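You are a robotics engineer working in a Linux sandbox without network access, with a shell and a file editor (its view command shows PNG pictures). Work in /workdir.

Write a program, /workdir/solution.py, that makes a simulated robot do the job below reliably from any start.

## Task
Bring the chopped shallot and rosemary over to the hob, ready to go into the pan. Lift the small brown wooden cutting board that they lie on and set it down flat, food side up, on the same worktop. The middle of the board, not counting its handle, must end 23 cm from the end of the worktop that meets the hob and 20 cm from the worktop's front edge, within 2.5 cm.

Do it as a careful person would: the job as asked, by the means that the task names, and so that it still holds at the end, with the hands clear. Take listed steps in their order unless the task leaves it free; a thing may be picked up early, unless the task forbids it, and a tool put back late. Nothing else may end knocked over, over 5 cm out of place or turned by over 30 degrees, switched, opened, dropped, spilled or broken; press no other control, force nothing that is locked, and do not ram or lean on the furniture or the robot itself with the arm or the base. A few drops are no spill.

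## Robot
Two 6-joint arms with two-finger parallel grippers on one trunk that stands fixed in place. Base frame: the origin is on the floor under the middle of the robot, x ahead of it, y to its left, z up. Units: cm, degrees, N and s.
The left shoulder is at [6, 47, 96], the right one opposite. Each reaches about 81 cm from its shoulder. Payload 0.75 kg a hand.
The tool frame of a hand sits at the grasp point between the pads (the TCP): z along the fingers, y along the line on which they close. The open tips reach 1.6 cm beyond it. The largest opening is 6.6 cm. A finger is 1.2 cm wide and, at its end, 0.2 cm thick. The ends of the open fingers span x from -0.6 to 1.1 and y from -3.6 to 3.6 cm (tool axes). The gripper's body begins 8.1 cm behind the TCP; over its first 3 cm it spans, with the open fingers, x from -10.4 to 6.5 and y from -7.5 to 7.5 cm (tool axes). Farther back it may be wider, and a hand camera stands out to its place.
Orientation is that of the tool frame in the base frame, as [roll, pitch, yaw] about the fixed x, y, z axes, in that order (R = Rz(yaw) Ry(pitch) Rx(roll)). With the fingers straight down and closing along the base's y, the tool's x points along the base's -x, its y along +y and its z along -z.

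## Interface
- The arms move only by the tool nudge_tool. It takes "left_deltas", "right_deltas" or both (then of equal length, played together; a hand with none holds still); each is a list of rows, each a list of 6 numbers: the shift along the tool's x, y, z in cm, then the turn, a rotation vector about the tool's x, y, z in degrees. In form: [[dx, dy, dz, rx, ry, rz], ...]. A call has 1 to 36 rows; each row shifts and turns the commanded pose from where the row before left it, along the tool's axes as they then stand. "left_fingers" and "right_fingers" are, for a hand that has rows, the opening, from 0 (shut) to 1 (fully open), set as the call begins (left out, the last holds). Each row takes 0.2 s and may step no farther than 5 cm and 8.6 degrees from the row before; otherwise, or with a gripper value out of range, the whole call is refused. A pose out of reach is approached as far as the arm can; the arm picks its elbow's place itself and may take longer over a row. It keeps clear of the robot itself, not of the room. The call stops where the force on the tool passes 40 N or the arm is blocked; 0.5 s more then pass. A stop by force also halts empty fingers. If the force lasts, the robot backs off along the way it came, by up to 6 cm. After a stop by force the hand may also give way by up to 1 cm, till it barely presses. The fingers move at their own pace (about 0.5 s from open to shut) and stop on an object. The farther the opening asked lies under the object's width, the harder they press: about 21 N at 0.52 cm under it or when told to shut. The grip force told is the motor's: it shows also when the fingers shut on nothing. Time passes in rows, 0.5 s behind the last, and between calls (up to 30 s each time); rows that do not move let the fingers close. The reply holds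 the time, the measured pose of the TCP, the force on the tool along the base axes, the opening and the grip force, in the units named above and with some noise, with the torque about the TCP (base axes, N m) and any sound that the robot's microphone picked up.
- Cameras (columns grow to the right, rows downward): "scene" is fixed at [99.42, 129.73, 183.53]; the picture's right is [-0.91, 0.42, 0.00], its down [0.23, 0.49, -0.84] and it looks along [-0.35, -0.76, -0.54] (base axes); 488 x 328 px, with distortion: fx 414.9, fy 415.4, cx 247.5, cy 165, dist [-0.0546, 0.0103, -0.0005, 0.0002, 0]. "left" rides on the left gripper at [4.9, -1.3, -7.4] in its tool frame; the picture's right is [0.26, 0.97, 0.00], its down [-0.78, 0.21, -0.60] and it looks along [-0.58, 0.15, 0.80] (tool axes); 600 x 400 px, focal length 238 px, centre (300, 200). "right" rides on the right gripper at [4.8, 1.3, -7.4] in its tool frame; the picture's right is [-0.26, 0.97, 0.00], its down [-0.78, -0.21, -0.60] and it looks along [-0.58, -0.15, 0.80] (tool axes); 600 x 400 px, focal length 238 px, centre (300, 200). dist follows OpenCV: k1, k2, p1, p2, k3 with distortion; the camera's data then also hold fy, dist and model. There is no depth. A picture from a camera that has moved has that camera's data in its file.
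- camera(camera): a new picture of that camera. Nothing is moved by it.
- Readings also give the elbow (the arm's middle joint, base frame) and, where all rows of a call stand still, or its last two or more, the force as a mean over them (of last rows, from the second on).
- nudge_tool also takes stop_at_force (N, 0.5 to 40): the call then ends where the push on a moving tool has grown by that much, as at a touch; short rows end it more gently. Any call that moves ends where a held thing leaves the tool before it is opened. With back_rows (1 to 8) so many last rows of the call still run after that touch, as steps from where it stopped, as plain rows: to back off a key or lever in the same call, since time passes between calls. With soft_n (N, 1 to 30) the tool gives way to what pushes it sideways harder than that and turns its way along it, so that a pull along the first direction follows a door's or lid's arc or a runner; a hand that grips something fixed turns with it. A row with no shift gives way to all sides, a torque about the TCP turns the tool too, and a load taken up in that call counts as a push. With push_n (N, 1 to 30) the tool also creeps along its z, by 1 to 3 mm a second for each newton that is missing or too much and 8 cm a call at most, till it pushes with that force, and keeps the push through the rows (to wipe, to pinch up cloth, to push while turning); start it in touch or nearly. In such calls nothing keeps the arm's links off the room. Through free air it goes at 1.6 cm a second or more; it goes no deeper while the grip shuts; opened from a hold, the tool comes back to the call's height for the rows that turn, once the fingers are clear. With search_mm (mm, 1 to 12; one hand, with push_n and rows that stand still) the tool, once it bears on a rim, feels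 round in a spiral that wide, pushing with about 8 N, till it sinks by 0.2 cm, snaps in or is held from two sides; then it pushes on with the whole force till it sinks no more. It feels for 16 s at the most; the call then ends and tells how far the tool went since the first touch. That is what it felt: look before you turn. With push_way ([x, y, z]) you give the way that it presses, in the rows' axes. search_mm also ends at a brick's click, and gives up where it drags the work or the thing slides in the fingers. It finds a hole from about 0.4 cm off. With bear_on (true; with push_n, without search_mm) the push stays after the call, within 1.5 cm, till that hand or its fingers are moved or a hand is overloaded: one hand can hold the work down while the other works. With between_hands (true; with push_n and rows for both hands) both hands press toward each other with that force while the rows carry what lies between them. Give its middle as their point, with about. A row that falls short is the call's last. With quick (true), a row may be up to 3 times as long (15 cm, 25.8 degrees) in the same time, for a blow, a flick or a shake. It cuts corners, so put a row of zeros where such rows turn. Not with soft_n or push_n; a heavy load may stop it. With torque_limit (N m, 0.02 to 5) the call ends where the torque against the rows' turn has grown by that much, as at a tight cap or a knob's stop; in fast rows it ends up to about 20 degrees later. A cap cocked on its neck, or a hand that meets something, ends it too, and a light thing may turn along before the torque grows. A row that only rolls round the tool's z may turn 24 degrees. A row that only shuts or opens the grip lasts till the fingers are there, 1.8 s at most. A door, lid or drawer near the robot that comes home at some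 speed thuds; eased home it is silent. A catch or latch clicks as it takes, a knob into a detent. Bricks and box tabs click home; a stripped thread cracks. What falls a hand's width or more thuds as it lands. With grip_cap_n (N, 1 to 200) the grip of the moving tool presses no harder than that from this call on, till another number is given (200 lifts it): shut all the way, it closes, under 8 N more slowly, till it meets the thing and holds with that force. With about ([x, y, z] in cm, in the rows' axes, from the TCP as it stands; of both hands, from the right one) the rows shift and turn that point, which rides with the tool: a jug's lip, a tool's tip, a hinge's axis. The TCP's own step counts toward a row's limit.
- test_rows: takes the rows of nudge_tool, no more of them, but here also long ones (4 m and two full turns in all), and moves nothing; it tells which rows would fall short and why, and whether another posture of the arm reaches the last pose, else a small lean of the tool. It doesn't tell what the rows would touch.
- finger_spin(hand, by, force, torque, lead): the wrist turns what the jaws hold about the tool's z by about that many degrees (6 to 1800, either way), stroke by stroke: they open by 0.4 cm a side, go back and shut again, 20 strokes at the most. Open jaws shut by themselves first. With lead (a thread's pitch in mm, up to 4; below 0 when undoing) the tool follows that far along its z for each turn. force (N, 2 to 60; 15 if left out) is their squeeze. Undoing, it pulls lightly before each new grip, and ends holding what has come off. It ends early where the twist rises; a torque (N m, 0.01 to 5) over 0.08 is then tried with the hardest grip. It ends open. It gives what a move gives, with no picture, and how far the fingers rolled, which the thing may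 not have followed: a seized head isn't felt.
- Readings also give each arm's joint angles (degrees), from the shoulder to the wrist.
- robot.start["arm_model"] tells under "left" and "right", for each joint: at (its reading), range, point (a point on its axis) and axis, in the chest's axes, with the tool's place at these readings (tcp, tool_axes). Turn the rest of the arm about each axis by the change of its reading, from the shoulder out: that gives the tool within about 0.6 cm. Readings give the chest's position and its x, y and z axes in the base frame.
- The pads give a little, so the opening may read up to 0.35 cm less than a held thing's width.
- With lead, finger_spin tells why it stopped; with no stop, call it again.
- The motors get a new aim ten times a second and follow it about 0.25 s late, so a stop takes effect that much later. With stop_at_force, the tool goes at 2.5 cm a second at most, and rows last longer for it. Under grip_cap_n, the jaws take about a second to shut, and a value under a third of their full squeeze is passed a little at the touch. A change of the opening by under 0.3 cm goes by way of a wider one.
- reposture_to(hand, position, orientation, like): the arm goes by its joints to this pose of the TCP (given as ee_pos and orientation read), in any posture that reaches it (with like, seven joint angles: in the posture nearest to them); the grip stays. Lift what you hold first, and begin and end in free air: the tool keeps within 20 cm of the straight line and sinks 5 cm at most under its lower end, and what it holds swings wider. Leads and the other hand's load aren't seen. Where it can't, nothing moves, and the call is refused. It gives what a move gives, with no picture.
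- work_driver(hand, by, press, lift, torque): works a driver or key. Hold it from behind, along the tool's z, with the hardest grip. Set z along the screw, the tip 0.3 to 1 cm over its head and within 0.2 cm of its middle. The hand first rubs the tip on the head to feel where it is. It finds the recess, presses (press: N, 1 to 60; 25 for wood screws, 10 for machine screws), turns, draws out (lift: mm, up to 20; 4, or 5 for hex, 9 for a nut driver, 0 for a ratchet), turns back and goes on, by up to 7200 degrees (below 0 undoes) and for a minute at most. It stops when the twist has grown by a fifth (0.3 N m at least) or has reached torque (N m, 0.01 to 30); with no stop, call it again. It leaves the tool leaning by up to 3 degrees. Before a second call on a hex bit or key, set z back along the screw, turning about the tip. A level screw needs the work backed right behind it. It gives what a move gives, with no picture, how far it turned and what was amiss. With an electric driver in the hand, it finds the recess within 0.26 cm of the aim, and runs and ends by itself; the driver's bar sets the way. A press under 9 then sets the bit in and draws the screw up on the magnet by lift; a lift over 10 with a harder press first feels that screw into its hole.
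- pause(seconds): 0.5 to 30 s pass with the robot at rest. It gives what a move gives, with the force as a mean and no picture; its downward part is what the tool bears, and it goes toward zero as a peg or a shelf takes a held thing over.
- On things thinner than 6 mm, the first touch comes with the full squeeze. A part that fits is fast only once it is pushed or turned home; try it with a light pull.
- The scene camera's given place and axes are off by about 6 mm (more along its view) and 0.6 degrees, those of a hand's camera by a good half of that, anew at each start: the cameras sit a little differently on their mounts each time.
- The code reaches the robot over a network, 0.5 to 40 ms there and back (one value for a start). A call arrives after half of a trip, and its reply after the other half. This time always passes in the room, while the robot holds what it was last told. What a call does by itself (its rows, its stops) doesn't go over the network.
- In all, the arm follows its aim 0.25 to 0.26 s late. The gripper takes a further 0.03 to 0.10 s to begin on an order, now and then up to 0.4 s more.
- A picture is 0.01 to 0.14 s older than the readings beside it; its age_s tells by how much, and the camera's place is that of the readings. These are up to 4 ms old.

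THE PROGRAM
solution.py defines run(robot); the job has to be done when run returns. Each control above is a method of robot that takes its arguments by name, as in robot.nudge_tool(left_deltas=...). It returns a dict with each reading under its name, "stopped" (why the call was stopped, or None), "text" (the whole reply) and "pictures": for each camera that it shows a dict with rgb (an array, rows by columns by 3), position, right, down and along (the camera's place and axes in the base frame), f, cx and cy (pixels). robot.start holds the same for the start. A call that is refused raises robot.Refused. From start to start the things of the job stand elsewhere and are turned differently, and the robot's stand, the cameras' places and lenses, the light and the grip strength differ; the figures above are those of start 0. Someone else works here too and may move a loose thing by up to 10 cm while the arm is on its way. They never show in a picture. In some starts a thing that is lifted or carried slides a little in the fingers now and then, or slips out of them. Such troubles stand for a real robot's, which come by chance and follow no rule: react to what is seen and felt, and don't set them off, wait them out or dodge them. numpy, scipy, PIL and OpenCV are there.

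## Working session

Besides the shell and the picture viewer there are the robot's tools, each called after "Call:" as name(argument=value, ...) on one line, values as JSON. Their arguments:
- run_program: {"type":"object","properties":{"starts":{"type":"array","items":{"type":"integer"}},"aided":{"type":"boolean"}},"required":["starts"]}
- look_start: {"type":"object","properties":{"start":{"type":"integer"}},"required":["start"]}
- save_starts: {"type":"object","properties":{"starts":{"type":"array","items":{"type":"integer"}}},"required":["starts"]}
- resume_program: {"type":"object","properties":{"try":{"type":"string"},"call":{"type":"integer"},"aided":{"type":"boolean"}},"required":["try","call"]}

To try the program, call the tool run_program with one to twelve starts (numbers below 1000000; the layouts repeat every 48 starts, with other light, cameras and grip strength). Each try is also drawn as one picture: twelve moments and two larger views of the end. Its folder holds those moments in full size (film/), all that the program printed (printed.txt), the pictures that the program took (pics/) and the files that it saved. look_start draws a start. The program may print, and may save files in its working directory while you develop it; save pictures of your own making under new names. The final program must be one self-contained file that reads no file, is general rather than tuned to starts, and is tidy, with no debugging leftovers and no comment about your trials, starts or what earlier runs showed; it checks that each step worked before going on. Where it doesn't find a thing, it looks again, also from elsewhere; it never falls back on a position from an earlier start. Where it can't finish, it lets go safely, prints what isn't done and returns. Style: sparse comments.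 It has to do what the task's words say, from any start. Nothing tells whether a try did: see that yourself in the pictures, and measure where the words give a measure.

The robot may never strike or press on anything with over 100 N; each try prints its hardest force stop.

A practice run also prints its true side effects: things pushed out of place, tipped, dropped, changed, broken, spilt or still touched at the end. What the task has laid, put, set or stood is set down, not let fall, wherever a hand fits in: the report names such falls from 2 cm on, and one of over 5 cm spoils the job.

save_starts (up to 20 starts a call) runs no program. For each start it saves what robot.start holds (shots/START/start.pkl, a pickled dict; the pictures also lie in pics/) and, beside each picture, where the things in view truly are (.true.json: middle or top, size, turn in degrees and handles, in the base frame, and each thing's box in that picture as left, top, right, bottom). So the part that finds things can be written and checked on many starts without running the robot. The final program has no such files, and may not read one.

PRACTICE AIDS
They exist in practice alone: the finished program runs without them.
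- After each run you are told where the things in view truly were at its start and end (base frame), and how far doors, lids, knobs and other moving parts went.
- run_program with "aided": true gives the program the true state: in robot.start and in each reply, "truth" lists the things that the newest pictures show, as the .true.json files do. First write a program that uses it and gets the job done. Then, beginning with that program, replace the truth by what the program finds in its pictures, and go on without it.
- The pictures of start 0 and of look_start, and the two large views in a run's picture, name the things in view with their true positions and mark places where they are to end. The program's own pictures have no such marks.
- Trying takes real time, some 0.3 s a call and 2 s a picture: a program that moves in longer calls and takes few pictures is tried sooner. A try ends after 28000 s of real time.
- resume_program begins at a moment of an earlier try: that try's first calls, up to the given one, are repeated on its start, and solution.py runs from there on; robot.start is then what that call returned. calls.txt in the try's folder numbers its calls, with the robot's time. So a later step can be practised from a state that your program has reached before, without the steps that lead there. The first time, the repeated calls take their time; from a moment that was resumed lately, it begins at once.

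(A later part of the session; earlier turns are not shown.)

```bash
cd /workdir/dev && cat main.py
```

```text
class Arm:
    """One arm. Its pose and its targets are those of the fingertips' lower corners."""

    def __init__(self, robot, side):
        self.robot, self.side = robot, side
        self.take_readings(robot.start)
        self.command = self.reading
        self.mount = self.stated_mount = inverse(self.reading) @ View(side, robot.start["pictures"][side]).pose
        self.mount_contrast = 0.5
        self.skew = np.eye(3)
        self.model, self.chest = robot.start["arm_model"][side], pose(robot.start["chest position"])
        self.shoulder = apply(self.chest, self.model["point"][1])

    def take_readings(self, reply):
        self.reading = pose(reply[f"{self.side}_ee_pos"], *reply[f"{self.side}_orientation"])
        self.joints = np.array(reply[f"{self.side}_joint angles"])
        self.gap, self.squeeze = reply[f"{self.side}_finger_gap"], reply[f"{self.side}_finger_force"]
        self.support = reply[f"{self.side}_contact_force"][2]

    @property
    def pose(self):
        return turned(self.reading @ pose(FINGERTIPS), self.skew)

    def jacobian(self):
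        """How the tool shifts and turns for a degree of each joint."""
        chain, columns = self.chest, []
        for change, point, axis in zip(self.joints - self.model["at"], self.model["point"], self.model["axis"]):
            point, axis = apply(chain, point), chain[:3, :3] @ axis
            columns.append([*np.radians(np.cross(axis, self.reading[:3, 3] - point)), *axis])
            chain = turned(chain, rotation_by(change * axis), about=point)
        return np.transpose(columns)

    def wrist(self, target):
        """From the shoulder to the wrist."""
        return apply(target, (0, 0, -20) - FINGERTIPS) - self.shoulder

    def within_reach(self, target):
        for _ in range(40):
            if norm(self.wrist(target)) > 56:
                target = pose(-unit(self.wrist(target) * [1, 1, 0])) @ target
        return target

    def nudge(self, rows, **options):
        reply = self.robot.nudge_tool(**{f"{self.side}_deltas": np.asarray(rows).tolist()}, **options)
        self.take_readings(reply)
        if reply["stopped"]:
            self.command = self.reading
            raise Trouble(f"the {self.side} arm was stopped ({reply['stopped']})")

    def drive(self, aims, step, turn):
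        rows, ahead = [], self.command
        for start, aim in zip([self.command, *aims], aims):
            count = 1 + int(max(distance(start, aim) / step, norm(turn_between(start, aim)) / turn))
            for part in np.arange(1, count + 1) / count:
                behind, ahead = ahead, blend(start, aim, part)
                rows.append(([*(inverse(behind) @ ahead)[:3, 3], *turn_between(behind, ahead)], ahead))
        for first in range(0, len(rows), 36):
            deltas, poses = zip(*rows[first:first + 36])
            self.nudge(deltas)
            self.command = poses[-1]
        if distance(self.reading, self.command) > 6 or norm(turn_between(self.reading, self.command)) > 15:
            self.command = self.reading
            raise Trouble(f"the {self.side} arm did not get where it was sent")

    def as_read(self, target):
        return turned(target, self.skew.T) @ pose(-FINGERTIPS)

    def travel(self, *targets):
        self.drive([self.as_read(target) for target in targets], step=3.0, turn=5.0)

    def steer(self, target, step=0.5):
        """A short move that allows for how far the soft joints lag behind their command."""
        aim, lag = self.as_read(target), twist(self.reading, self.command)
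        if self.holds_handle():
            lag = self.loaded_lag(lag, twist(self.reading, aim))
        self.drive([pose(lag[:3]) @ turned(end, rotation_by(lag[3:])) for end in (self.reading, aim)], step, turn=1.5)

    def loaded_lag(self, lag, move):
        """Under load, shoulder and elbow trail farther when a move raises them than when it lowers them."""
        jacobian = self.jacobian()
        lags, turns = np.array([lag, move]) @ np.linalg.pinv(jacobian).T
        lever = norm((self.reading[:3, 3] - self.shoulder)[:2])
        for joint, rising, sinking in ((1, -0.04 * lever, 0.0), (3, -0.85, 0.25)):
            usual = sinking if turns[joint] > 0 else rising
            likely = np.clip(lags[joint], usual - 0.35, usual + 0.35)
            lags[joint] += ramp(abs(turns[joint]), 0, 0.5) * (likely - lags[joint])
        return jacobian @ lags

    def touch_down(self, lowest):
        """Sinks in small steps till something bears the hand or the fingertips are that low."""
        for _ in range(8):
            if self.support > 11 or self.pose[2, 3] < lowest:
                break
            self.drive([pose(-0.45 * UP) @ self.command], step=0.3, turn=1.0)

    def fingers(self, opening):
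        """A stop by force halts the fingers but also eases the hand, so they are told again."""
        for _ in range(3):
            with suppress(Trouble):
                return self.nudge(np.zeros((5, 6)), **{f"{self.side}_fingers": opening})

    def holds_handle(self):
        return abs(self.gap - 2 * HALF_HANDLE) < 0.5 and self.squeeze > 5

    def go_over(self, target):
        """Travels to a high pose, first rising clear of what lies on the worktop."""
        rise = WORKTOP + 9 - self.pose[2, 3]
        if rise > 0:
            self.travel(self.within_reach(pose(rise * UP) @ self.pose))
        self.travel(self.within_reach(target))

    def park(self):
        rest = hand(self.shoulder + (24, 0, 18), 70)
        if distance(self.pose, rest) > 4:
            self.go_over(rest)

    def look(self):
        view = View(self.side, self.robot.camera(camera=self.side)["pictures"][self.side])
        self.reading = view.pose @ inverse(self.stated_mount)
        view.pose = self.pose @ pose(-FINGERTIPS) @ self.mount
        return view

    def calibrate(self, view):
        tool = self.pose @ pose(-FINGERTIPS)
        shift, contrast = find_mount_shift(view, tool)
        if contrast > self.mount_contrast:
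            self.mount, self.mount_contrast = pose(shift) @ self.mount, contrast
            view.pose = tool @ self.mount

    def aim_camera(self, eye, target, sideways):
        """The hand pose that shows the target in the part of the picture that the fingers leave free."""
        ray = unit(target - eye)
        down = unit(np.cross(ray, sideways))
        camera = turned(pose(eye), np.column_stack([np.cross(down, ray), down, ray]))
        return camera @ pose(roll=-24) @ inverse(self.mount) @ pose(FINGERTIPS)


class Job:
    def __init__(self, robot):
        self.robot = robot
        self.left, self.right = self.arms = Arm(robot, "left"), Arm(robot, "right")
        self.edge = self.worktop = None
        self.hold, self.has_lifted, self.is_set_down = PINCH, False, False

    def scene(self):
        return View("scene", self.robot.camera(camera="scene")["pictures"]["scene"])

    def lookouts(self):
        yield self.scene()
        for arm in self.arms:
            yield arm.look()
        for arm in self.arms:
            arm.park()
        yield self.scene()
        for arm in self.arms:
            for sideways, slope in ((0.45, 60), (0.2, 45), (0.45, 80), (1.0, 65)):
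                arm.go_over(hand((28, sideways * arm.shoulder[1], WORKTOP + 20), slope))
                yield arm.look()
            arm.park()

    def find_board(self):
        for view in self.lookouts():
            board, share = spot_board(view)
            if board is not None and view.name != "scene":
                board, share = fit_from_hand(view, board)
            if share > (0.45 if view.name == "scene" else 0.6):
                return lying(board)
        raise Trouble("the board with the shallot cannot be seen on the worktop")

    def overlook(self, worktop):
        """Looks down with the right hand on the stretch of worktop next to this corner."""
        arm = self.right
        out = (apply(worktop, (-6, GOAL[1], 0)) - arm.shoulder) * [1, 1, 0]
        eye = arm.shoulder + unit(out) * np.clip(norm(out), 16, 28) + 28 * UP
        arm.skew = np.eye(3)
        arm.go_over(arm.aim_camera(eye, apply(worktop, (3, 20, 0)), worktop[:3, 1]))
        return arm.look()

    def find_edge(self, board):
        """A frame on the worktop's front edge, beside the board."""
        for view in self.lookouts():
            edge, contrast = find_front(view, pose((board[0, 3] - 15, board[1, 3] - 45, WORKTOP)), 28, 100)
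            if contrast > 0.25:
                return edge @ pose((0, 45, 0))
        raise Trouble("the worktop's front edge cannot be seen")

    def find_worktop(self):
        """Follows the front edge to the hob. Two looks along one ray cancel the camera's error of aim."""
        for along in (50, 65, 35, 80, 20, 95):
            guess = self.edge @ pose((0, -along, 0))
            view = self.overlook(guess)
            far, contrast = max((find_corner(view, guess @ pose((0, shift, 0)), 14, 36) for shift in (-15, 0, 15)),
                                key=lambda found: found[1])
            if contrast < 0.45:
                continue
            self.right.travel(self.right.within_reach(pose(0.5 * (far - view.pose)[:3, 3]) @ self.right.pose))
            near, contrast = find_corner(self.right.look(), far, 6, 22)
            if contrast > 0.4 and distance(far, near) < 4:
                return turned(pose((2 * near - far)[:3, 3]), self.edge[:3, :3])
        raise Trouble("the worktop's end at the hob cannot be seen")

    def measure_miss(self, board):
        """From the board's middle to the goal, measured in one picture of the board and both edges."""
        for shift in (0, 6, -6):
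            view = self.overlook(self.worktop @ pose((0, shift, 0)))
            seen, share = fit_from_hand(view, board)
            view.pose = lying(seen) @ inverse(seen) @ view.pose
            view.mask_board(lying(seen))
            corner, contrast = find_corner(view, self.worktop, 7, 36)
            if share > 0.55 and contrast > 0.4:
                return self.worktop[:3, :3] @ (GOAL - (inverse(corner) @ lying(seen))[:3, 3])
        raise Trouble("the board's place cannot be measured")

    def plan(self, board, goal, arms):
        """The arm and the resting pose that strain least; part of the way if no arm reaches all of it."""
        for part in (1.0, 0.75, 0.5, 0.25):
            options = []
            for arm in arms:
                for turn in range(-32, 33, 2):
                    target = pose(blend(board, pose(goal), part)[:3, 3], yaw=angles(self.worktop)[2] + turn)
                    spans = [norm(arm.wrist(blend(board, target, way) @ at_neck(PINCH.slope, CARRY_HEIGHT)))
                             for way in (0, 0, 0, 0.3, 0.7, 1, 1)]
                    strain = np.sum((spans - np.clip(spans, 27, 48)) ** 2) + 0.04 * turn_between(board, target)[2] ** 2
                    if 11 < min(spans) and max(spans) < 58.5:
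                        options.append((strain, arm, target))
            if options:
                return min(options, key=lambda option: option[0])[1:]
        raise Trouble("the board's handle is out of reach")

    def close_in(self, arm, board):
        """Comes down behind the neck look by look; the level board tells how the hand truly points."""
        arm.go_over(board @ at_neck(55, 15, 5.5))
        for stand in (None, at_neck(45, 8.5, 5), at_neck(GRASP_SLOPE, 4, 3.6)):
            if stand is not None:
                arm.travel(board @ stand)
            view = arm.look()
            arm.calibrate(view)
            if stand is None:
                seen, share = fit_from_hand(view, board)
            else:
                seen, share = fit_board(view, board, (0.6, 0.6, 0.6, 1, 1, 1), reaches=(14, 9, 6, 4, 3, 3))
            if share < (0.6 if stand is None else 0.35):
                raise Trouble("the board is not where it was seen before")
            board = turned(seen, levelling(seen), about=arm.pose[:3, 3])
            arm.skew = levelling(seen) @ arm.skew
        return board

    def grasp(self, arm, board, hold):
        for height, back in ((2.0, 1.8), (1.0, 0.8), (hold.height + 0.45, 0.2), (hold.height, 0.0)):
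            arm.steer(board @ at_neck(GRASP_SLOPE, height, back), step=0.4)
        arm.touch_down(board[2, 3] - THICKNESS + hold.height)
        arm.fingers(0)
        if not arm.holds_handle():
            raise Trouble("the fingers missed the handle")

    def camera_chin(self, arm, board, slope):
        """How far the camera under the hand reaches in over the worktop, and how far below the fingertips."""
        holding = inverse(self.worktop) @ board @ at_neck(slope)
        corners = apply(holding, arm.stated_mount[:3, 3] + CAMERA_CHIN - FINGERTIPS)
        return corners[:, 0].max(), holding[2, 3] - corners[:, 2].min()

    def safe_height(self, arm, board, slope, height):
        inset, depth = self.camera_chin(arm, board, slope)
        return max(height, depth + 0.9) if inset > -1.8 else height

    def carry(self, arm, board, target):
        """Lifts the board and takes it, low and in short legs, to over the target."""
        gauge, slope = TiltGauge(self.scene(), board), self.hold.slope
        stops = [pose(np.clip(overhang(board, self.worktop) - 6, 0, 3) * self.worktop[:3, 0]) @ board]
        inset, _ = self.camera_chin(arm, board, slope)
        forward = max(inset + 3, 0) if distance(board, target) > 15 else 0
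        for corner in (pose(-forward * self.worktop[:3, 0]) @ stops[0], target):
            start = stops[-1]
            legs = int(np.ceil(distance(start, corner) / 9))
            stops += [blend(start, corner, (leg + 1) / legs) for leg in range(legs)]
        heights = ndimage.maximum_filter1d([self.safe_height(arm, stop, slope, CARRY_HEIGHT) for stop in stops], 3)
        arm.steer(blend(arm.pose, stops[0] @ at_neck(slope, heights[0] + 0.7), 0.6))
        for stop, height in zip(stops, heights):
            self.hover(arm, gauge, stop @ at_neck(slope, height))
            self.has_lifted = True

    def hover(self, arm, gauge, target):
        """Moves the held board and trims its tilt till it is level."""
        droop = 0.0
        for _ in range(5):
            arm.steer(target, step=1.2 if norm(arm.wrist(arm.pose)) < 51 else 0.5)
            if not arm.holds_handle():
                raise Trouble("the board slipped out of the fingers")
            expected = arm.pose @ inverse(at_neck(*self.hold))
            error = gauge.error(self.scene(), expected)
            droop += error @ expected[:3, 1]
            if droop > 3.5:
                break
            arm.skew = rotation_by(np.clip(0.8 * error, -4, 4)) @ arm.skew
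            if norm(error[:2]) < 2 and -0.8 < arm.pose[2, 3] - target[2, 3] < 1.0:
                return
        if arm.squeeze < FIRM_SQUEEZE and not self.has_lifted:
            self.hold = HOOK
        raise Trouble("the board sags in the fingers")

    def put_down(self, arm, board, hold):
        """Lowers the far end first, then the neck."""
        for part in (0.2, 0.6, 1.0):
            slope = hold.slope + part * (GRASP_SLOPE - hold.slope)
            if np.sin(np.radians(slope)) > -arm.pose[2, 2]:
                arm.steer(board @ at_neck(slope, self.safe_height(arm, board, slope, 1.7 - 1.6 * part)))
        lowest = -2.5 if overhang(board, self.worktop) < -1.5 else hold.height
        arm.steer(board @ at_neck(GRASP_SLOPE, -0.1))
        arm.touch_down(board[2, 3] - THICKNESS + lowest)

    def let_go(self, arm):
        arm.fingers(1)
        backward = -unit(arm.pose[:3, 2] * [1, 1, 0])
        for back, rise in ((1.5, 1.0), (1.5, 3.5)):
            arm.steer(pose(back * backward + rise * UP) @ arm.pose, step=0.8)

    def draw_out(self, arm, board, length):
        """Draws the neck just past the front edge, so that the fingertips can get under the board."""
        legs = int(np.ceil(length / 5))
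        for part in np.linspace(0, 1, legs + 1):
            stop = pose(-part * length * self.worktop[:3, 0]) @ board
            arm.steer(stop @ at_neck(GRASP_SLOPE, 1.0))
        arm.steer(stop @ at_neck(GRASP_SLOPE, 0))

    def relocate(self, board, miss):
        """One grasp: takes the board toward the goal or, with a measured miss, just that much farther."""
        goal, room = apply(self.worktop, GOAL), overhang(board, self.edge)
        arm, _ = self.plan(board, goal, self.arms)
        (self.right if arm is self.left else self.left).park()
        board = self.close_in(arm, board)
        room = max(room, overhang(board, self.worktop) - 3)
        goal = np.append((goal if miss is None else board[:3, 3] + miss)[:2], board[2, 3])
        target = self.plan(board, goal, [arm])[1] @ pose((-CREEP, 0, 0))
        hold = self.hold if room > HOOK_ROOM else PINCH
        self.is_set_down = False
        try:
            self.grasp(arm, board, hold)
            if arm.squeeze < LEAST_SQUEEZE:
                self.hold = HOOK
            if hold is self.hold:
                self.carry(arm, board, target)
                self.put_down(arm, target, hold)
                self.is_set_down = True
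            elif room < HOOK_ROOM:
                self.draw_out(arm, board, HOOK_ROOM + 1.5 - room)
        except (Trouble, self.robot.Refused):
            if arm.holds_handle():
                self.put_down(arm, lying(arm.pose @ inverse(at_neck(*hold)), board[2, 3]), hold)
            raise
        finally:
            self.let_go(arm)
            arm.park()

    def do(self):
        self.edge = self.find_edge(self.find_board())
        self.worktop = self.find_worktop()
        problem = "it could not be lifted"
        for tries_left in range(12, -1, -1):
            board, miss = self.find_board(), None
            try:
                if norm(board[:3, 3] - apply(self.worktop, GOAL)) < 8:
                    miss = self.measure_miss(board)
                    if self.is_set_down and norm(miss) < (GOOD_MISS if tries_left > 7 else ALLOWED_MISS):
                        return norm(miss)
                    problem = f"the board lies {norm(miss):.1f} cm off its place"
                if tries_left:
                    self.relocate(board, miss)
            except Trouble as trouble:
                problem = str(trouble)
                print(f"Looking again: {problem}.")
        raise Trouble(problem)


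def overhang(board, worktop):
    """How far the neck lies out past the front edge."""
    return -apply(inverse(worktop) @ board, (NECK, 0, 0))[0]


def lying(board, top=BOARD_TOP):
    """The board laid level, with its neck over the same spot."""
    neck = apply(board, (GRIP_AT, 0, 0))
    return pose((*neck[:2], top), yaw=angles(board)[2]) @ pose((-GRIP_AT, 0, 0))


class TiltGauge:
    """Reads the carried board's tilt from the scene camera, zeroed on the board as it lies."""

    def __init__(self, view, board):
        seen, share = fit_board(view, board, (1.5, 1.5, 1.5, 1.5, 1.5, 4))
        self.usable = share > 0.4
        self.offset = apply(seen, (NECK, 0, 0)) - apply(board, (NECK, 0, 0))
        self.zero = levelling(seen)

    def error(self, view, expected):
        """The turn from the expected pose to the seen one; none where too little is seen."""
        seen, share = fit_board(view, pose(self.offset) @ expected, (0.8, 0.8, 0.8, 2, 5, 4), reaches=(7, 5, 3, 2, 2))
        if not self.usable or share < 0.45:
            return np.zeros(3)
        return expected[:3, :3] @ turn_between(expected, turned(seen, self.zero))


def run(robot):
    try:
        miss = Job(robot).do()
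        print(f"The board lies by the hob, {miss:.1f} cm from the asked place.")
    except (Trouble, robot.Refused) as trouble:
        print(f"Not done: the board is not known to lie at its place by the hob, as {trouble}.")
```

```bash
cd /workdir/dev && cat vis.py && cat dbg.py && cat b.sh && cat sm.py
```

```text
from collections import namedtuple
from contextlib import suppress

import cv2
import numpy as np
from numpy.linalg import inv as inverse, norm
from scipy import ndimage
from scipy.spatial.transform import Rotation

# Board frame: origin on the top face in the middle of the blade, x away from the handle.
THICKNESS = 1.7
FAR_END, SHOULDER, NECK, HANDLE_END = 14.0, -12.7, -14.9, -25.0
HALF_WIDTH, HALF_HANDLE = 10.0, 2.2
HALF_OUTLINE = [(HANDLE_END, -HALF_HANDLE), (NECK, -HALF_HANDLE),
                (SHOULDER, -HALF_WIDTH), (FAR_END, -HALF_WIDTH)]
OUTLINE = np.array(HALF_OUTLINE + [(x, -y) for x, y in HALF_OUTLINE[::-1]])
CORNERS = np.column_stack([OUTLINE, np.zeros(len(OUTLINE))])
RESTING = (3, 3, 1.5, 0.5, 0.5, 5)

# Worktop frame: origin where the front edge meets the hob, x inward, y away from the hob.
WORKTOP, SLAB, SEAM = 91.4, 2.3, 0.4
BOARD_TOP = WORKTOP + THICKNESS
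GOAL = np.array([20.0, 23.0, THICKNESS])
GOOD_MISS, ALLOWED_MISS = 1.6, 2.2

# Tool frame: the outline of one open finger as the hand's camera sees it.
FINGER = np.array([(-2.5, 4.0, -4.55), (-0.25, 3.36, 1.64), (0.8, 3.38, 1.65), (1.48, 5.77, -2.55)])
FINGERTIPS = np.array([0.8, 0.0, 1.65])
CAMERA_CHIN = np.array([(1.65, -1.5, -0.6), (1.65, 1.5, -0.6)])

# The fingertips grip the handle's sides at the neck. As the hand flattens to a hold's slope, the
# handle's end comes up under the palm, which then keeps the board level. A weak grip cannot bear
# that by friction, so its fingertips go lower (height over the underside) and hook under the blade.
Hold = namedtuple("Hold", "slope height")
PINCH, HOOK = Hold(13.5, -0.1), Hold(22.0, -1.3)
GRIP_AT, GRASP_SLOPE, CARRY_HEIGHT, HOOK_ROOM = -15.3, 36.0, 2.9, 1.0
LEAST_SQUEEZE, FIRM_SQUEEZE = 20.0, 25.0
CREEP = 0.7  # how far gripping and touching down nudge the board forward
UP = np.array([0.0, 0.0, 1.0])


class Trouble(Exception):
    pass


def pose(position=(0, 0, 0), roll=0.0, pitch=0.0, yaw=0.0):
    result = np.eye(4)
    result[:3, :3] = Rotation.from_euler("xyz", [roll, pitch, yaw], degrees=True).as_matrix()
    result[:3, 3] = position
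    return result


def angles(frame):
    return Rotation.from_matrix(frame[:3, :3]).as_euler("xyz", degrees=True)


def apply(frame, points):
    return np.asarray(points, float) @ frame[:3, :3].T + frame[:3, 3]


def unit(vectors):
    return vectors / np.maximum(norm(vectors, axis=-1, keepdims=True), 1e-9)


def ramp(values, low, high):
    return np.clip((values - low) / (high - low), 0, 1)


def rotation_by(turn):
    return Rotation.from_rotvec(turn, degrees=True).as_matrix()


def turned(frame, rotation, about=None):
    about = frame[:3, 3] if about is None else about
    result = pose(about + rotation @ (frame[:3, 3] - about))
    result[:3, :3] = rotation @ frame[:3, :3]
    return result


def levelling(frame):
    """The rotation that makes this frame level."""
    return pose(yaw=angles(frame)[2])[:3, :3] @ frame[:3, :3].T


def turn_between(start, end):
    return Rotation.from_matrix(start[:3, :3].T @ end[:3, :3]).as_rotvec(degrees=True)


def twist(start, end):
    """The shift and the turn between two poses, along the base's axes."""
    return np.append(end[:3, 3] - start[:3, 3], start[:3, :3] @ turn_between(start, end))


def distance(start, end):
    return norm(end[:3, 3] - start[:3, 3])


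def blend(start, end, part):
    result = pose(start[:3, 3] + part * (end[:3, 3] - start[:3, 3]))
    result[:3, :3] = start[:3, :3] @ rotation_by(part * turn_between(start, end))
    return result


def hand(position, slope):
    """The hand pointing along x and slope degrees down, with its fingers closing level."""
    return pose(position, pitch=90 + slope)


def at_neck(slope, height=0.0, back=0.0):
    """The hand in the board's frame, with the fingertips that far over the board's underside."""
    return hand((GRIP_AT - back, 0, height - THICKNESS), slope)


class View:
    """A white-balanced picture with the geometry of its camera."""

    def __init__(self, name, picture):
        self.name = name
        self.pose = pose(picture["position"])
        axes = np.column_stack([picture["right"], picture["down"], picture["along"]])
        self.pose[:3, :3] = Rotation.from_matrix(axes).as_matrix()
        self.focal = np.array([picture["f"], picture.get("fy", picture["f"])])
        self.centre = np.array([picture["cx"], picture["cy"]]) - 0.5
        self.dist = picture.get("dist", np.zeros(5))
        rgb = np.asarray(picture["rgb"], np.float32)
        self.clear = np.ones(rgb.shape[:2], np.float32)
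        if name != "scene":
            self.mask_fingers()
        self.rgb = rgb / self.colour_cast(rgb)
        red, green, blue = np.moveaxis(cv2.GaussianBlur(self.rgb, (0, 0), 0.7), 2, 0)
        level = (red + green + blue) / 3 + 10
        self.warmth = red - blue
        hue = (green - blue) / np.maximum(self.warmth, 8)
        self.wood = ramp(self.warmth / level, 0.1, 0.42) * ramp(hue, 0.1, 0.36) * ramp(hue, 0.85, 0.6)
        self.purple = ramp((np.minimum(red, blue) - green) / level, 0.02, 0.12) * ramp(level, 50, 80)
        self.pale = (level - 10) * ramp(self.warmth / level, 0.45, 0.15)

    def mask_fingers(self):
        fingers = [[(0, 132), (230, 122), (232, 160), (100, 400), (0, 400)],
                   [(358, 190), (376, 158), (600, 265), (600, 400), (388, 400)]]
        cv2.fillPoly(self.clear, [np.array(finger) for finger in fingers], 0)
        if self.name == "right":
            self.clear = self.clear[:, ::-1].copy()

    def mask_board(self, board):
        for depth in (0, THICKNESS):
            outline = self.project(apply(board, CORNERS - depth * UP)).astype(np.int32)
            cv2.fillPoly(self.clear, [outline], 0)
            cv2.polylines(self.clear, [outline], True, 0, 7)

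    def colour_cast(self, rgb):
        pixels = cv2.blur(rgb, (5, 5))[self.clear > 0][::7]
        level = pixels.mean(axis=1, keepdims=True)
        tints = (pixels / np.maximum(level, 1))[(level[:, 0] > 40) & (level[:, 0] < 220)]
        cast = np.ones(3, np.float32)
        for reach in (0.16, 0.1):
            near = np.abs(tints - cast).max(axis=1) < reach
            if near.sum() > 200:
                cast = np.median(tints[near], axis=0)
        return cast

    def project(self, points):
        local = apply(inverse(self.pose), points)
        depth = np.maximum(local[..., 2], 0.5)
        x, y = np.clip(local[..., 0] / depth, -2, 2), np.clip(local[..., 1] / depth, -2, 2)
        k1, k2, p1, p2, k3 = self.dist
        r2 = x * x + y * y
        gain = 1 + r2 * (k1 + r2 * (k2 + r2 * k3))
        bent = np.stack([x * gain + 2 * p1 * x * y + p2 * (r2 + 2 * x * x),
                         y * gain + p1 * (r2 + 2 * y * y) + 2 * p2 * x * y], axis=-1)
        return bent * self.focal + self.centre

    @staticmethod
    def sample(image, pixels):
        return ndimage.map_coordinates(image, [pixels[..., 1], pixels[..., 0]], order=1, mode="constant")

    def plan(self, image, xs, ys, height):
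        """The image as seen from above on a level plane, indexed [x, y]."""
        x, y = np.meshgrid(xs, ys, indexing="ij")
        return self.sample(image, self.project(np.stack([x, y, np.full_like(x, height)], axis=-1)))


def outline_pieces():
    """Short straight pieces of the top face's rim, as points, with their outward normals."""
    points, normals = [], []
    for start, end in zip(CORNERS, np.roll(CORNERS, -1, axis=0)):
        length, way = norm(end - start), unit(end - start)
        count = max(2, round((length - 2) / 1.6))
        for steps in np.linspace(1, length - 1, 6 * count).reshape(count, 6):
            points.append(start + steps[:, None] * way)
            normals.append(np.cross(way, UP))
    return np.array(points), np.array(normals)


RIM, RIM_NORMALS = outline_pieces()


def falls(view, image, pixels, across, offsets):
    """How much the image falls across each piece of a line, at each offset from it."""
    grid = pixels[:, :, None] + offsets[:, None] * across[:, None, None]
    profile = view.sample(image, grid).mean(axis=1)
    seen = ndimage.minimum_filter1d(view.sample(view.clear, grid).min(axis=1), 9, axis=1) > 0.99
    return -7 * ndimage.gaussian_filter1d(profile, 1.6, axis=1, order=1, mode="nearest") * seen, seen


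def match_rim(view, board, reach):
    """Looks for the board's rim within reach (pixels) of where this pose puts it."""
    eye = apply(inverse(board), view.pose[:3, 3])
    side_shows = np.sum((eye - RIM[:, 0]) * RIM_NORMALS, axis=1) > 0
    upper = RIM - 0.1 * UP
    outer = upper - (THICKNESS - 0.2) * side_shows[:, None, None] * UP
    top, edge = view.project(apply(board, upper)), view.project(apply(board, outer))
    along = unit(edge[:, -1] - edge[:, 0])
    across = np.column_stack([-along[:, 1], along[:, 0]])
    offsets = np.arange(-reach - 2, reach + 2.1, 0.5)
    wood, seen = falls(view, view.wood, edge, across, offsets)
    warmth = sum(falls(view, view.warmth, line, across, offsets)[0] for line in (top, edge)) / 2
    typical = max(np.percentile(view.sample(view.warmth, view.project(apply(board, 0.7 * RIM))), 75), 15)
    strength = np.tanh(0.7 * wood) + 0.6 * np.tanh(0.7 * warmth / typical)
    best = np.argmax((strength * np.exp(-0.3 * (offsets / reach) ** 2))[:, 1:-1], axis=1) + 1
    before, peak, after = (strength[np.arange(len(best)), best + k] for k in (-1, 0, 1))
    shift = offsets[best] + np.clip(0.25 * (after - before) / np.maximum(2 * peak - before - after, 1e-6), -0.5, 0.5)
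    face = view.project(apply(board, CORNERS)).astype(np.float32)
    middle = edge.mean(axis=1)
    hidden = side_shows & np.array([cv2.pointPolygonTest(face, tuple(p), True) > 1 for p in middle])
    visible = seen[:, len(offsets) // 2] & ~hidden
    weight = ramp(peak, 0.15, 0.7) * visible
    return outer.mean(axis=1), middle + shift[:, None] * across, across, weight, shift, visible


def fit_board(view, guess, slack, reaches=(8, 5, 3, 2, 2)):
    """Fits the board's pose to its rim. Slack: cm at the neck, then degrees. Gives (pose, share that fits)."""
    slack = np.asarray(slack, float)
    to_neck, from_neck = guess @ pose((NECK, 0, 0)), pose((-NECK, 0, 0))

    def moved(change):
        return to_neck @ pose(change[:3], *change[3:]) @ from_neck

    change = np.zeros(6)
    for reach in reaches:
        points, found, across, weight, _, _ = match_rim(view, moved(change), reach)

        def misses(change):
            return np.sum((view.project(apply(moved(change), points)) - found) * across, axis=1)

        change = robust_fit(misses, change, weight, slack, reach)
    _, _, _, weight, shift, visible = match_rim(view, moved(change), 3)
    share = np.sum(weight * np.exp(-0.5 * (shift / 1.2) ** 2)) / max(visible.sum(), 0.5 * len(RIM))
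    return moved(change), share


def robust_fit(misses, change, weight, slack, reach):
    for scale in reach * np.array([1.0, 0.6, 0.4, 0.3, 0.3]):
        miss = misses(change)
        slopes = np.column_stack([(misses(change + step) - miss) / 0.01 for step in 0.01 * np.eye(len(change))])
        weighted = slopes.T * weight / (1 + (miss / scale) ** 2) ** 1.5 / (0.3 * reach) ** 2
        change = change - np.linalg.solve(weighted @ slopes + np.diag(slack ** -2.0),
                                          weighted @ miss + change / slack ** 2)
    return change


def spot_board(view):
    """Searches the worktop's level for the board's shape with shallot on it."""
    cell, half = 0.7, 42
    xs, ys = np.arange(-15, 125, cell), np.arange(-100, 100, cell)
    clear = view.plan(view.clear, xs, ys, BOARD_TOP)
    purple = view.plan(view.purple, xs, ys, BOARD_TOP) * clear
    wood = (np.maximum(view.plan(view.wood, xs, ys, BOARD_TOP), purple) - 0.4) * clear
    candidates = []
    for yaw in range(-180, 180, 4):
        corners = OUTLINE @ pose(yaw=yaw)[:2, :2].T / cell + half
        inside = np.zeros((2 * half + 1, 2 * half + 1), np.float32)
        cv2.fillPoly(inside, [np.round(corners[:, ::-1] * 16).astype(np.int32)], 1, shift=4)
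        around = cv2.dilate(inside, np.ones((9, 9))) - inside
        shape = cv2.filter2D(wood, -1, inside / inside.sum() - around / around.sum())
        score = shape * ramp(cv2.filter2D(purple, -1, inside / inside.sum()), 0.005, 0.04)
        i, j = np.unravel_index(np.argmax(score), score.shape)
        candidates.append((score[i, j], xs[i], ys[j], yaw))
    leaders = sorted(max(candidates[first:first + 3]) for first in range(0, len(candidates), 3))[-4:]
    fits = [fit_board(view, pose((x, y, BOARD_TOP), yaw=yaw + flip) @ pose((shift, 0, 0)), RESTING)
            for score, x, y, yaw in leaders if score > 0.1 for flip in (0, 180) for shift in (-3, 0, 3)]
    return max(fits, key=lambda fit: fit[1], default=(None, 0.0))


def fit_from_hand(view, guess):
    """The board as a hand camera sees it, whose true aim is some degrees off the stated one."""
    inner = np.concatenate([RIM[:, 2] - gap * RIM_NORMALS for gap in (0.4, 1.3)])
    outer = np.concatenate([RIM[:, 2] + gap * RIM_NORMALS - 0.8 * UP for gap in (0.8, 2.0)])
    points = np.concatenate([inner, outer])
    signs = np.repeat([1.0, -1.0], len(inner))
    wood = cv2.GaussianBlur((np.maximum(view.wood, view.purple) - 0.5) * view.clear, (0, 0), 1.5)
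    seen = inverse(view.pose) @ guess
    local = apply(seen, points)
    spread = np.array([1.5, 1.5, 1.5, 4.5, 4.5, 4.5])
    random = np.random.default_rng(0)
    best = (guess, 0.0)
    for _ in range(3):
        changes = random.normal(size=(1500, 6)) * spread
        for _ in range(8):
            turns = Rotation.from_euler("xyz", changes[:, 3:], degrees=True).as_matrix()
            pixels = view.project(apply(view.pose, local @ turns.transpose(0, 2, 1) + changes[:, None, :3]))
            score = view.sample(wood, pixels) @ signs - 0.3 * np.sum((changes / spread) ** 2, axis=1)
            elite = changes[np.argsort(-score)[:40]]
            changes = random.multivariate_normal(elite[:15].mean(axis=0), np.cov(elite.T), 400)
        rough = view.pose @ pose(elite[0, :3], *elite[0, 3:]) @ seen
        best = max(best, fit_board(view, rough, (2, 2, 2, 5, 5, 5), reaches=(12, 8, 5, 3, 3, 2)), key=lambda fit: fit[1])
        if best[1] > 0.75:
            break
    return best


def stone_map(view, worktop):
    """How nearly each pixel is as pale as the stone well inside the worktop."""
    pixels = view.project(apply(worktop, np.mgrid[3:36, 2:60, 0:1].reshape(3, -1).T))
    levels = view.sample(view.pale, pixels)[view.sample(view.clear - view.wood, pixels) > 0.8]
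    return ramp(view.pale / (np.median(levels) + 1 if len(levels) else np.inf), 0.35, 0.85)


def find_border(view, stone, guess, reach, length):
    """Finds where pale stone begins along a frame's x, on a line along its y. Gives (frame, contrast)."""
    offsets, along = np.arange(-reach - 4, reach + 12, 0.2), np.linspace(-length / 2, length / 2, 50)
    grid = np.stack([*np.meshgrid(offsets, along, indexing="ij"), np.zeros((len(offsets), len(along)))], axis=-1)
    places = np.flatnonzero(np.abs(offsets) < reach)
    best = (guess, 0.0)
    for turn in np.arange(-12, 12.1, 0.5):
        pixels = view.project(apply(guess @ pose(yaw=turn), grid))
        seen = view.sample(view.clear, pixels) > 0.99
        total, count = np.cumsum(view.sample(stone, pixels) * seen, axis=0), np.cumsum(seen, axis=0)

        def band(low, high):
            return (total[places + high] - total[places + low]) / np.maximum(count[places + high] - count[places + low], 1)

        usable = seen[places - 5] & seen[places + 10]
        rises = np.array([band(0, 4) - band(-4, 0), band(0, 50) - band(-15, 0)])
        rises = (rises * usable).sum(axis=2) / np.maximum(usable.sum(axis=1), 0.4 * len(along))
        contrast = np.sqrt(np.maximum(rises, 0).prod(axis=0))
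        if contrast.max() > best[1]:
            best = (guess @ pose(yaw=turn) @ pose((offsets[places[np.argmax(contrast)]] + 0.1, 0, 0)), contrast.max())
    return best


def find_front(view, worktop, reach, length):
    """Moves the worktop's frame onto the front edge; seen from the front, that is the slab's lower edge."""
    drop = SLAB if apply(inverse(worktop), view.pose[:3, 3])[0] < 0 else 0.0
    middle = pose((0, length / 2, -drop))
    border, contrast = find_border(view, stone_map(view, worktop), worktop @ middle, reach, length)
    return border @ inverse(middle), contrast


def find_corner(view, worktop, reach, length):
    """Moves the worktop's frame to where its front edge meets the dark hob. Gives (frame, contrast)."""
    for within in (reach, 3):
        worktop, front_contrast = find_front(view, worktop, min(within, 9), length)
        middle = worktop @ pose((1 + length / 3, 0, 0), yaw=90)
        end, end_contrast = find_border(view, stone_map(view, worktop), middle, within, length / 1.5)
        end = inverse(worktop) @ end
        worktop = worktop @ pose((0, end[:3, 3] @ end[:3, 0] / end[1, 0] - SEAM, 0))
    return worktop, min(front_contrast, end_contrast)


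def find_mount_shift(view, tool):
    """How far the camera sits off its stated place, judged by the open fingers. Gives (shift, contrast)."""
    points, outward = [], []
    for side in (-1, 1):
        corners = apply(tool, FINGER * [1, side, 1])
        for start, end, count in zip(corners, corners[1:], (14, 5, 14)):
            along = side * unit(view.project(end) - view.project(start))
            points += list(np.linspace(start, end, count + 2)[1:-1])
            outward += [(2 * along[1], -2 * along[0])] * count
    light = cv2.GaussianBlur(np.log(view.rgb.max(axis=2) + 15), (0, 0), 1.0)
    shift = np.zeros(3)
    for step in (0.12, 0.015):
        shifts = shift + step * np.mgrid[-9:10, -9:10, -9:10].reshape(3, -1).T
        pixels = view.project(points - (shifts @ tool[:3, :3].T)[:, None])
        contrast = np.tanh(2 * (view.sample(light, pixels + outward) - view.sample(light, pixels - outward))).mean(axis=1)
        shift = shifts[np.argmax(contrast)]
    return shift, contrast.max()


# ---- dev logging
import sys as _sys, json as _json
np.set_printoptions(precision=2,suppress=True,linewidth=250)
_f=open('log.txt','w')
def _log(*a): print(*a,file=_f,flush=True)
def _p(T): return f'{T[:3,3].round(1)}{angles(T).round(1)}'
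class _R:
    def __init__(s,r): s.r=r;s.start=r.start;s.Refused=r.Refused;s.n=0
    def __getattr__(s,name):
        def call(**k):
            s.n+=1;r=getattr(s.r,name)(**k);fr=_sys._getframe(1);names=[]
            while fr and len(names)<8: names.append(fr.f_code.co_name);fr=fr.f_back
            names=[n for n in names if n not in('nudge','drive','_w','do','run','<module>','_run_code','relocate')][:3]
            side='left' if 'left_deltas' in k else 'right' if 'right_deltas' in k else None
            t=[t for t in r.get('truth',[]) if t['name']=='small cutting board'];tx=''
            if t: t=t[0];tx=f"T{t['centre']} y{t['yaw']} f{t['foot_top_z'][0]-91.4:.1f} t{t['foot_top_z'][1]-93.1:.1f}"
            if side and name=='nudge_tool':
                T=pose(r[side+'_ee_pos'],*r[side+'_orientation'])@pose(FINGERTIPS)@pose(pitch=-90)
                _log(s.n,side[0],'/'.join(names[::-1]),_p(T),'F',np.round(r[side+'_contact_force']).astype(int),'g',r[side+'_finger_gap'],r[side+'_finger_force'],tx,'J',np.round(r[side+'_joint angles']).astype(int),*[f'{q}={r[q]}' for q in r if 'sound' in q or 'heard' in q])
                if r['stopped'] or 'short' in r['text']: _log('   TEXT',str(r['stopped'])+' '+r['text'][-300:].replace('\n',' | '))
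            else: _log(s.n,name,k.get('camera',''))
            return r
        return call
def _wrap(o,n,fmt):
    g=getattr(o,n) if o else globals()[n]
    def _w(*a,**k):
        r=g(*a,**k);_log('  >',n,fmt(r));return r
    setattr(o,n,_w) if o else globals().__setitem__(n,_w)
for _n in('find_board','find_worktop','find_edge','close_in'): _wrap(Job,_n,_p)
_wrap(Job,'measure_miss',str);_wrap(Job,'plan',lambda r:r[0].side+_p(r[1]));_wrap(TiltGauge,'error',str)
_wrap(None,'find_mount_shift',str);_wrap(None,'fit_from_hand',lambda r:_p(r[0])+'%.2f'%r[1])
_fb=fit_board
def fit_board(*a,**k):
    r=_fb(*a,**k)
    if _sys._getframe(1).f_code.co_name not in('<listcomp>','spot_board','fit_from_hand'): _log('  > fit',_p(r[0]),'%.2f'%r[1])
    return r
_dr=Arm.drive
def drive(s,*a,**k):
    q=s.joints;_dr(s,*a,**k);J=s.jacobian();i=[0,1,3,4,5,6]
    _log('  > lag',s.side[0],_sys._getframe(2).f_code.co_name,(np.linalg.pinv(J,1e-4)@twist(s.reading,s.command))[i],'dq',(s.joints-q)[i].round(1),'q',s.joints[i].round(0))
Arm.drive=drive
_run=run
def run(robot): _run(_R(robot))
cd /workdir; cat dev/vis.py dev/main.py > dev/sol.py; if [ "$1" = final ]; then cp dev/sol.py solution.py; else cat dev/sol.py dev/dbg.py > solution.py; fi; python -m py_compile solution.py
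import glob,re,sys,numpy as np
from common import load
for d in sorted(sum([glob.glob(f'../runs/{a}*') for a in sys.argv[1:]],[]),key=lambda d:int(d.split('start')[1])):
    i=int(d.split('start')[1]);w=load(i%48)[1]['stove-side worktop']['top'];L=open(d+'/log.txt').read().split('\n');out=[];last=None;F=0;fz=0
    for n,l in enumerate(L):
        m=re.search(r' g (\S+) (\S+) T(\[.*?\]) y(\S+) f(\S+) t(\S+)',l)
        if m:
            last=m;F=max(F,float(m[2]));fz=max(fz,int(re.search(r'F \[(.*?)\]',l)[1].split()[2]))
            if 'grasp/fingers' in l: out.append('|'+l.split()[1].upper())
            if 'hover' in l: out.append(m[5]+'/'+m[6])
            if 'let_go/fingers' in L[n+1]: out.append('rel'+m[6])
        if 'measure_miss' in l and '>' in l: out.append('miss'+str(np.round(np.fromstring(l.split('[')[1].strip(']'),sep=' ')[:2],1)))
    t=''
    if last: c=eval(last[3]);a=np.radians(float(last[4]));t='err(%.1f %.1f)'%(c[0]+5.5*np.cos(a)-w[0]+1,c[1]+5.5*np.sin(a)-w[1]-1)
    print(i,'F%.0f fz%d'%(F,fz),t,*out[:45])
```

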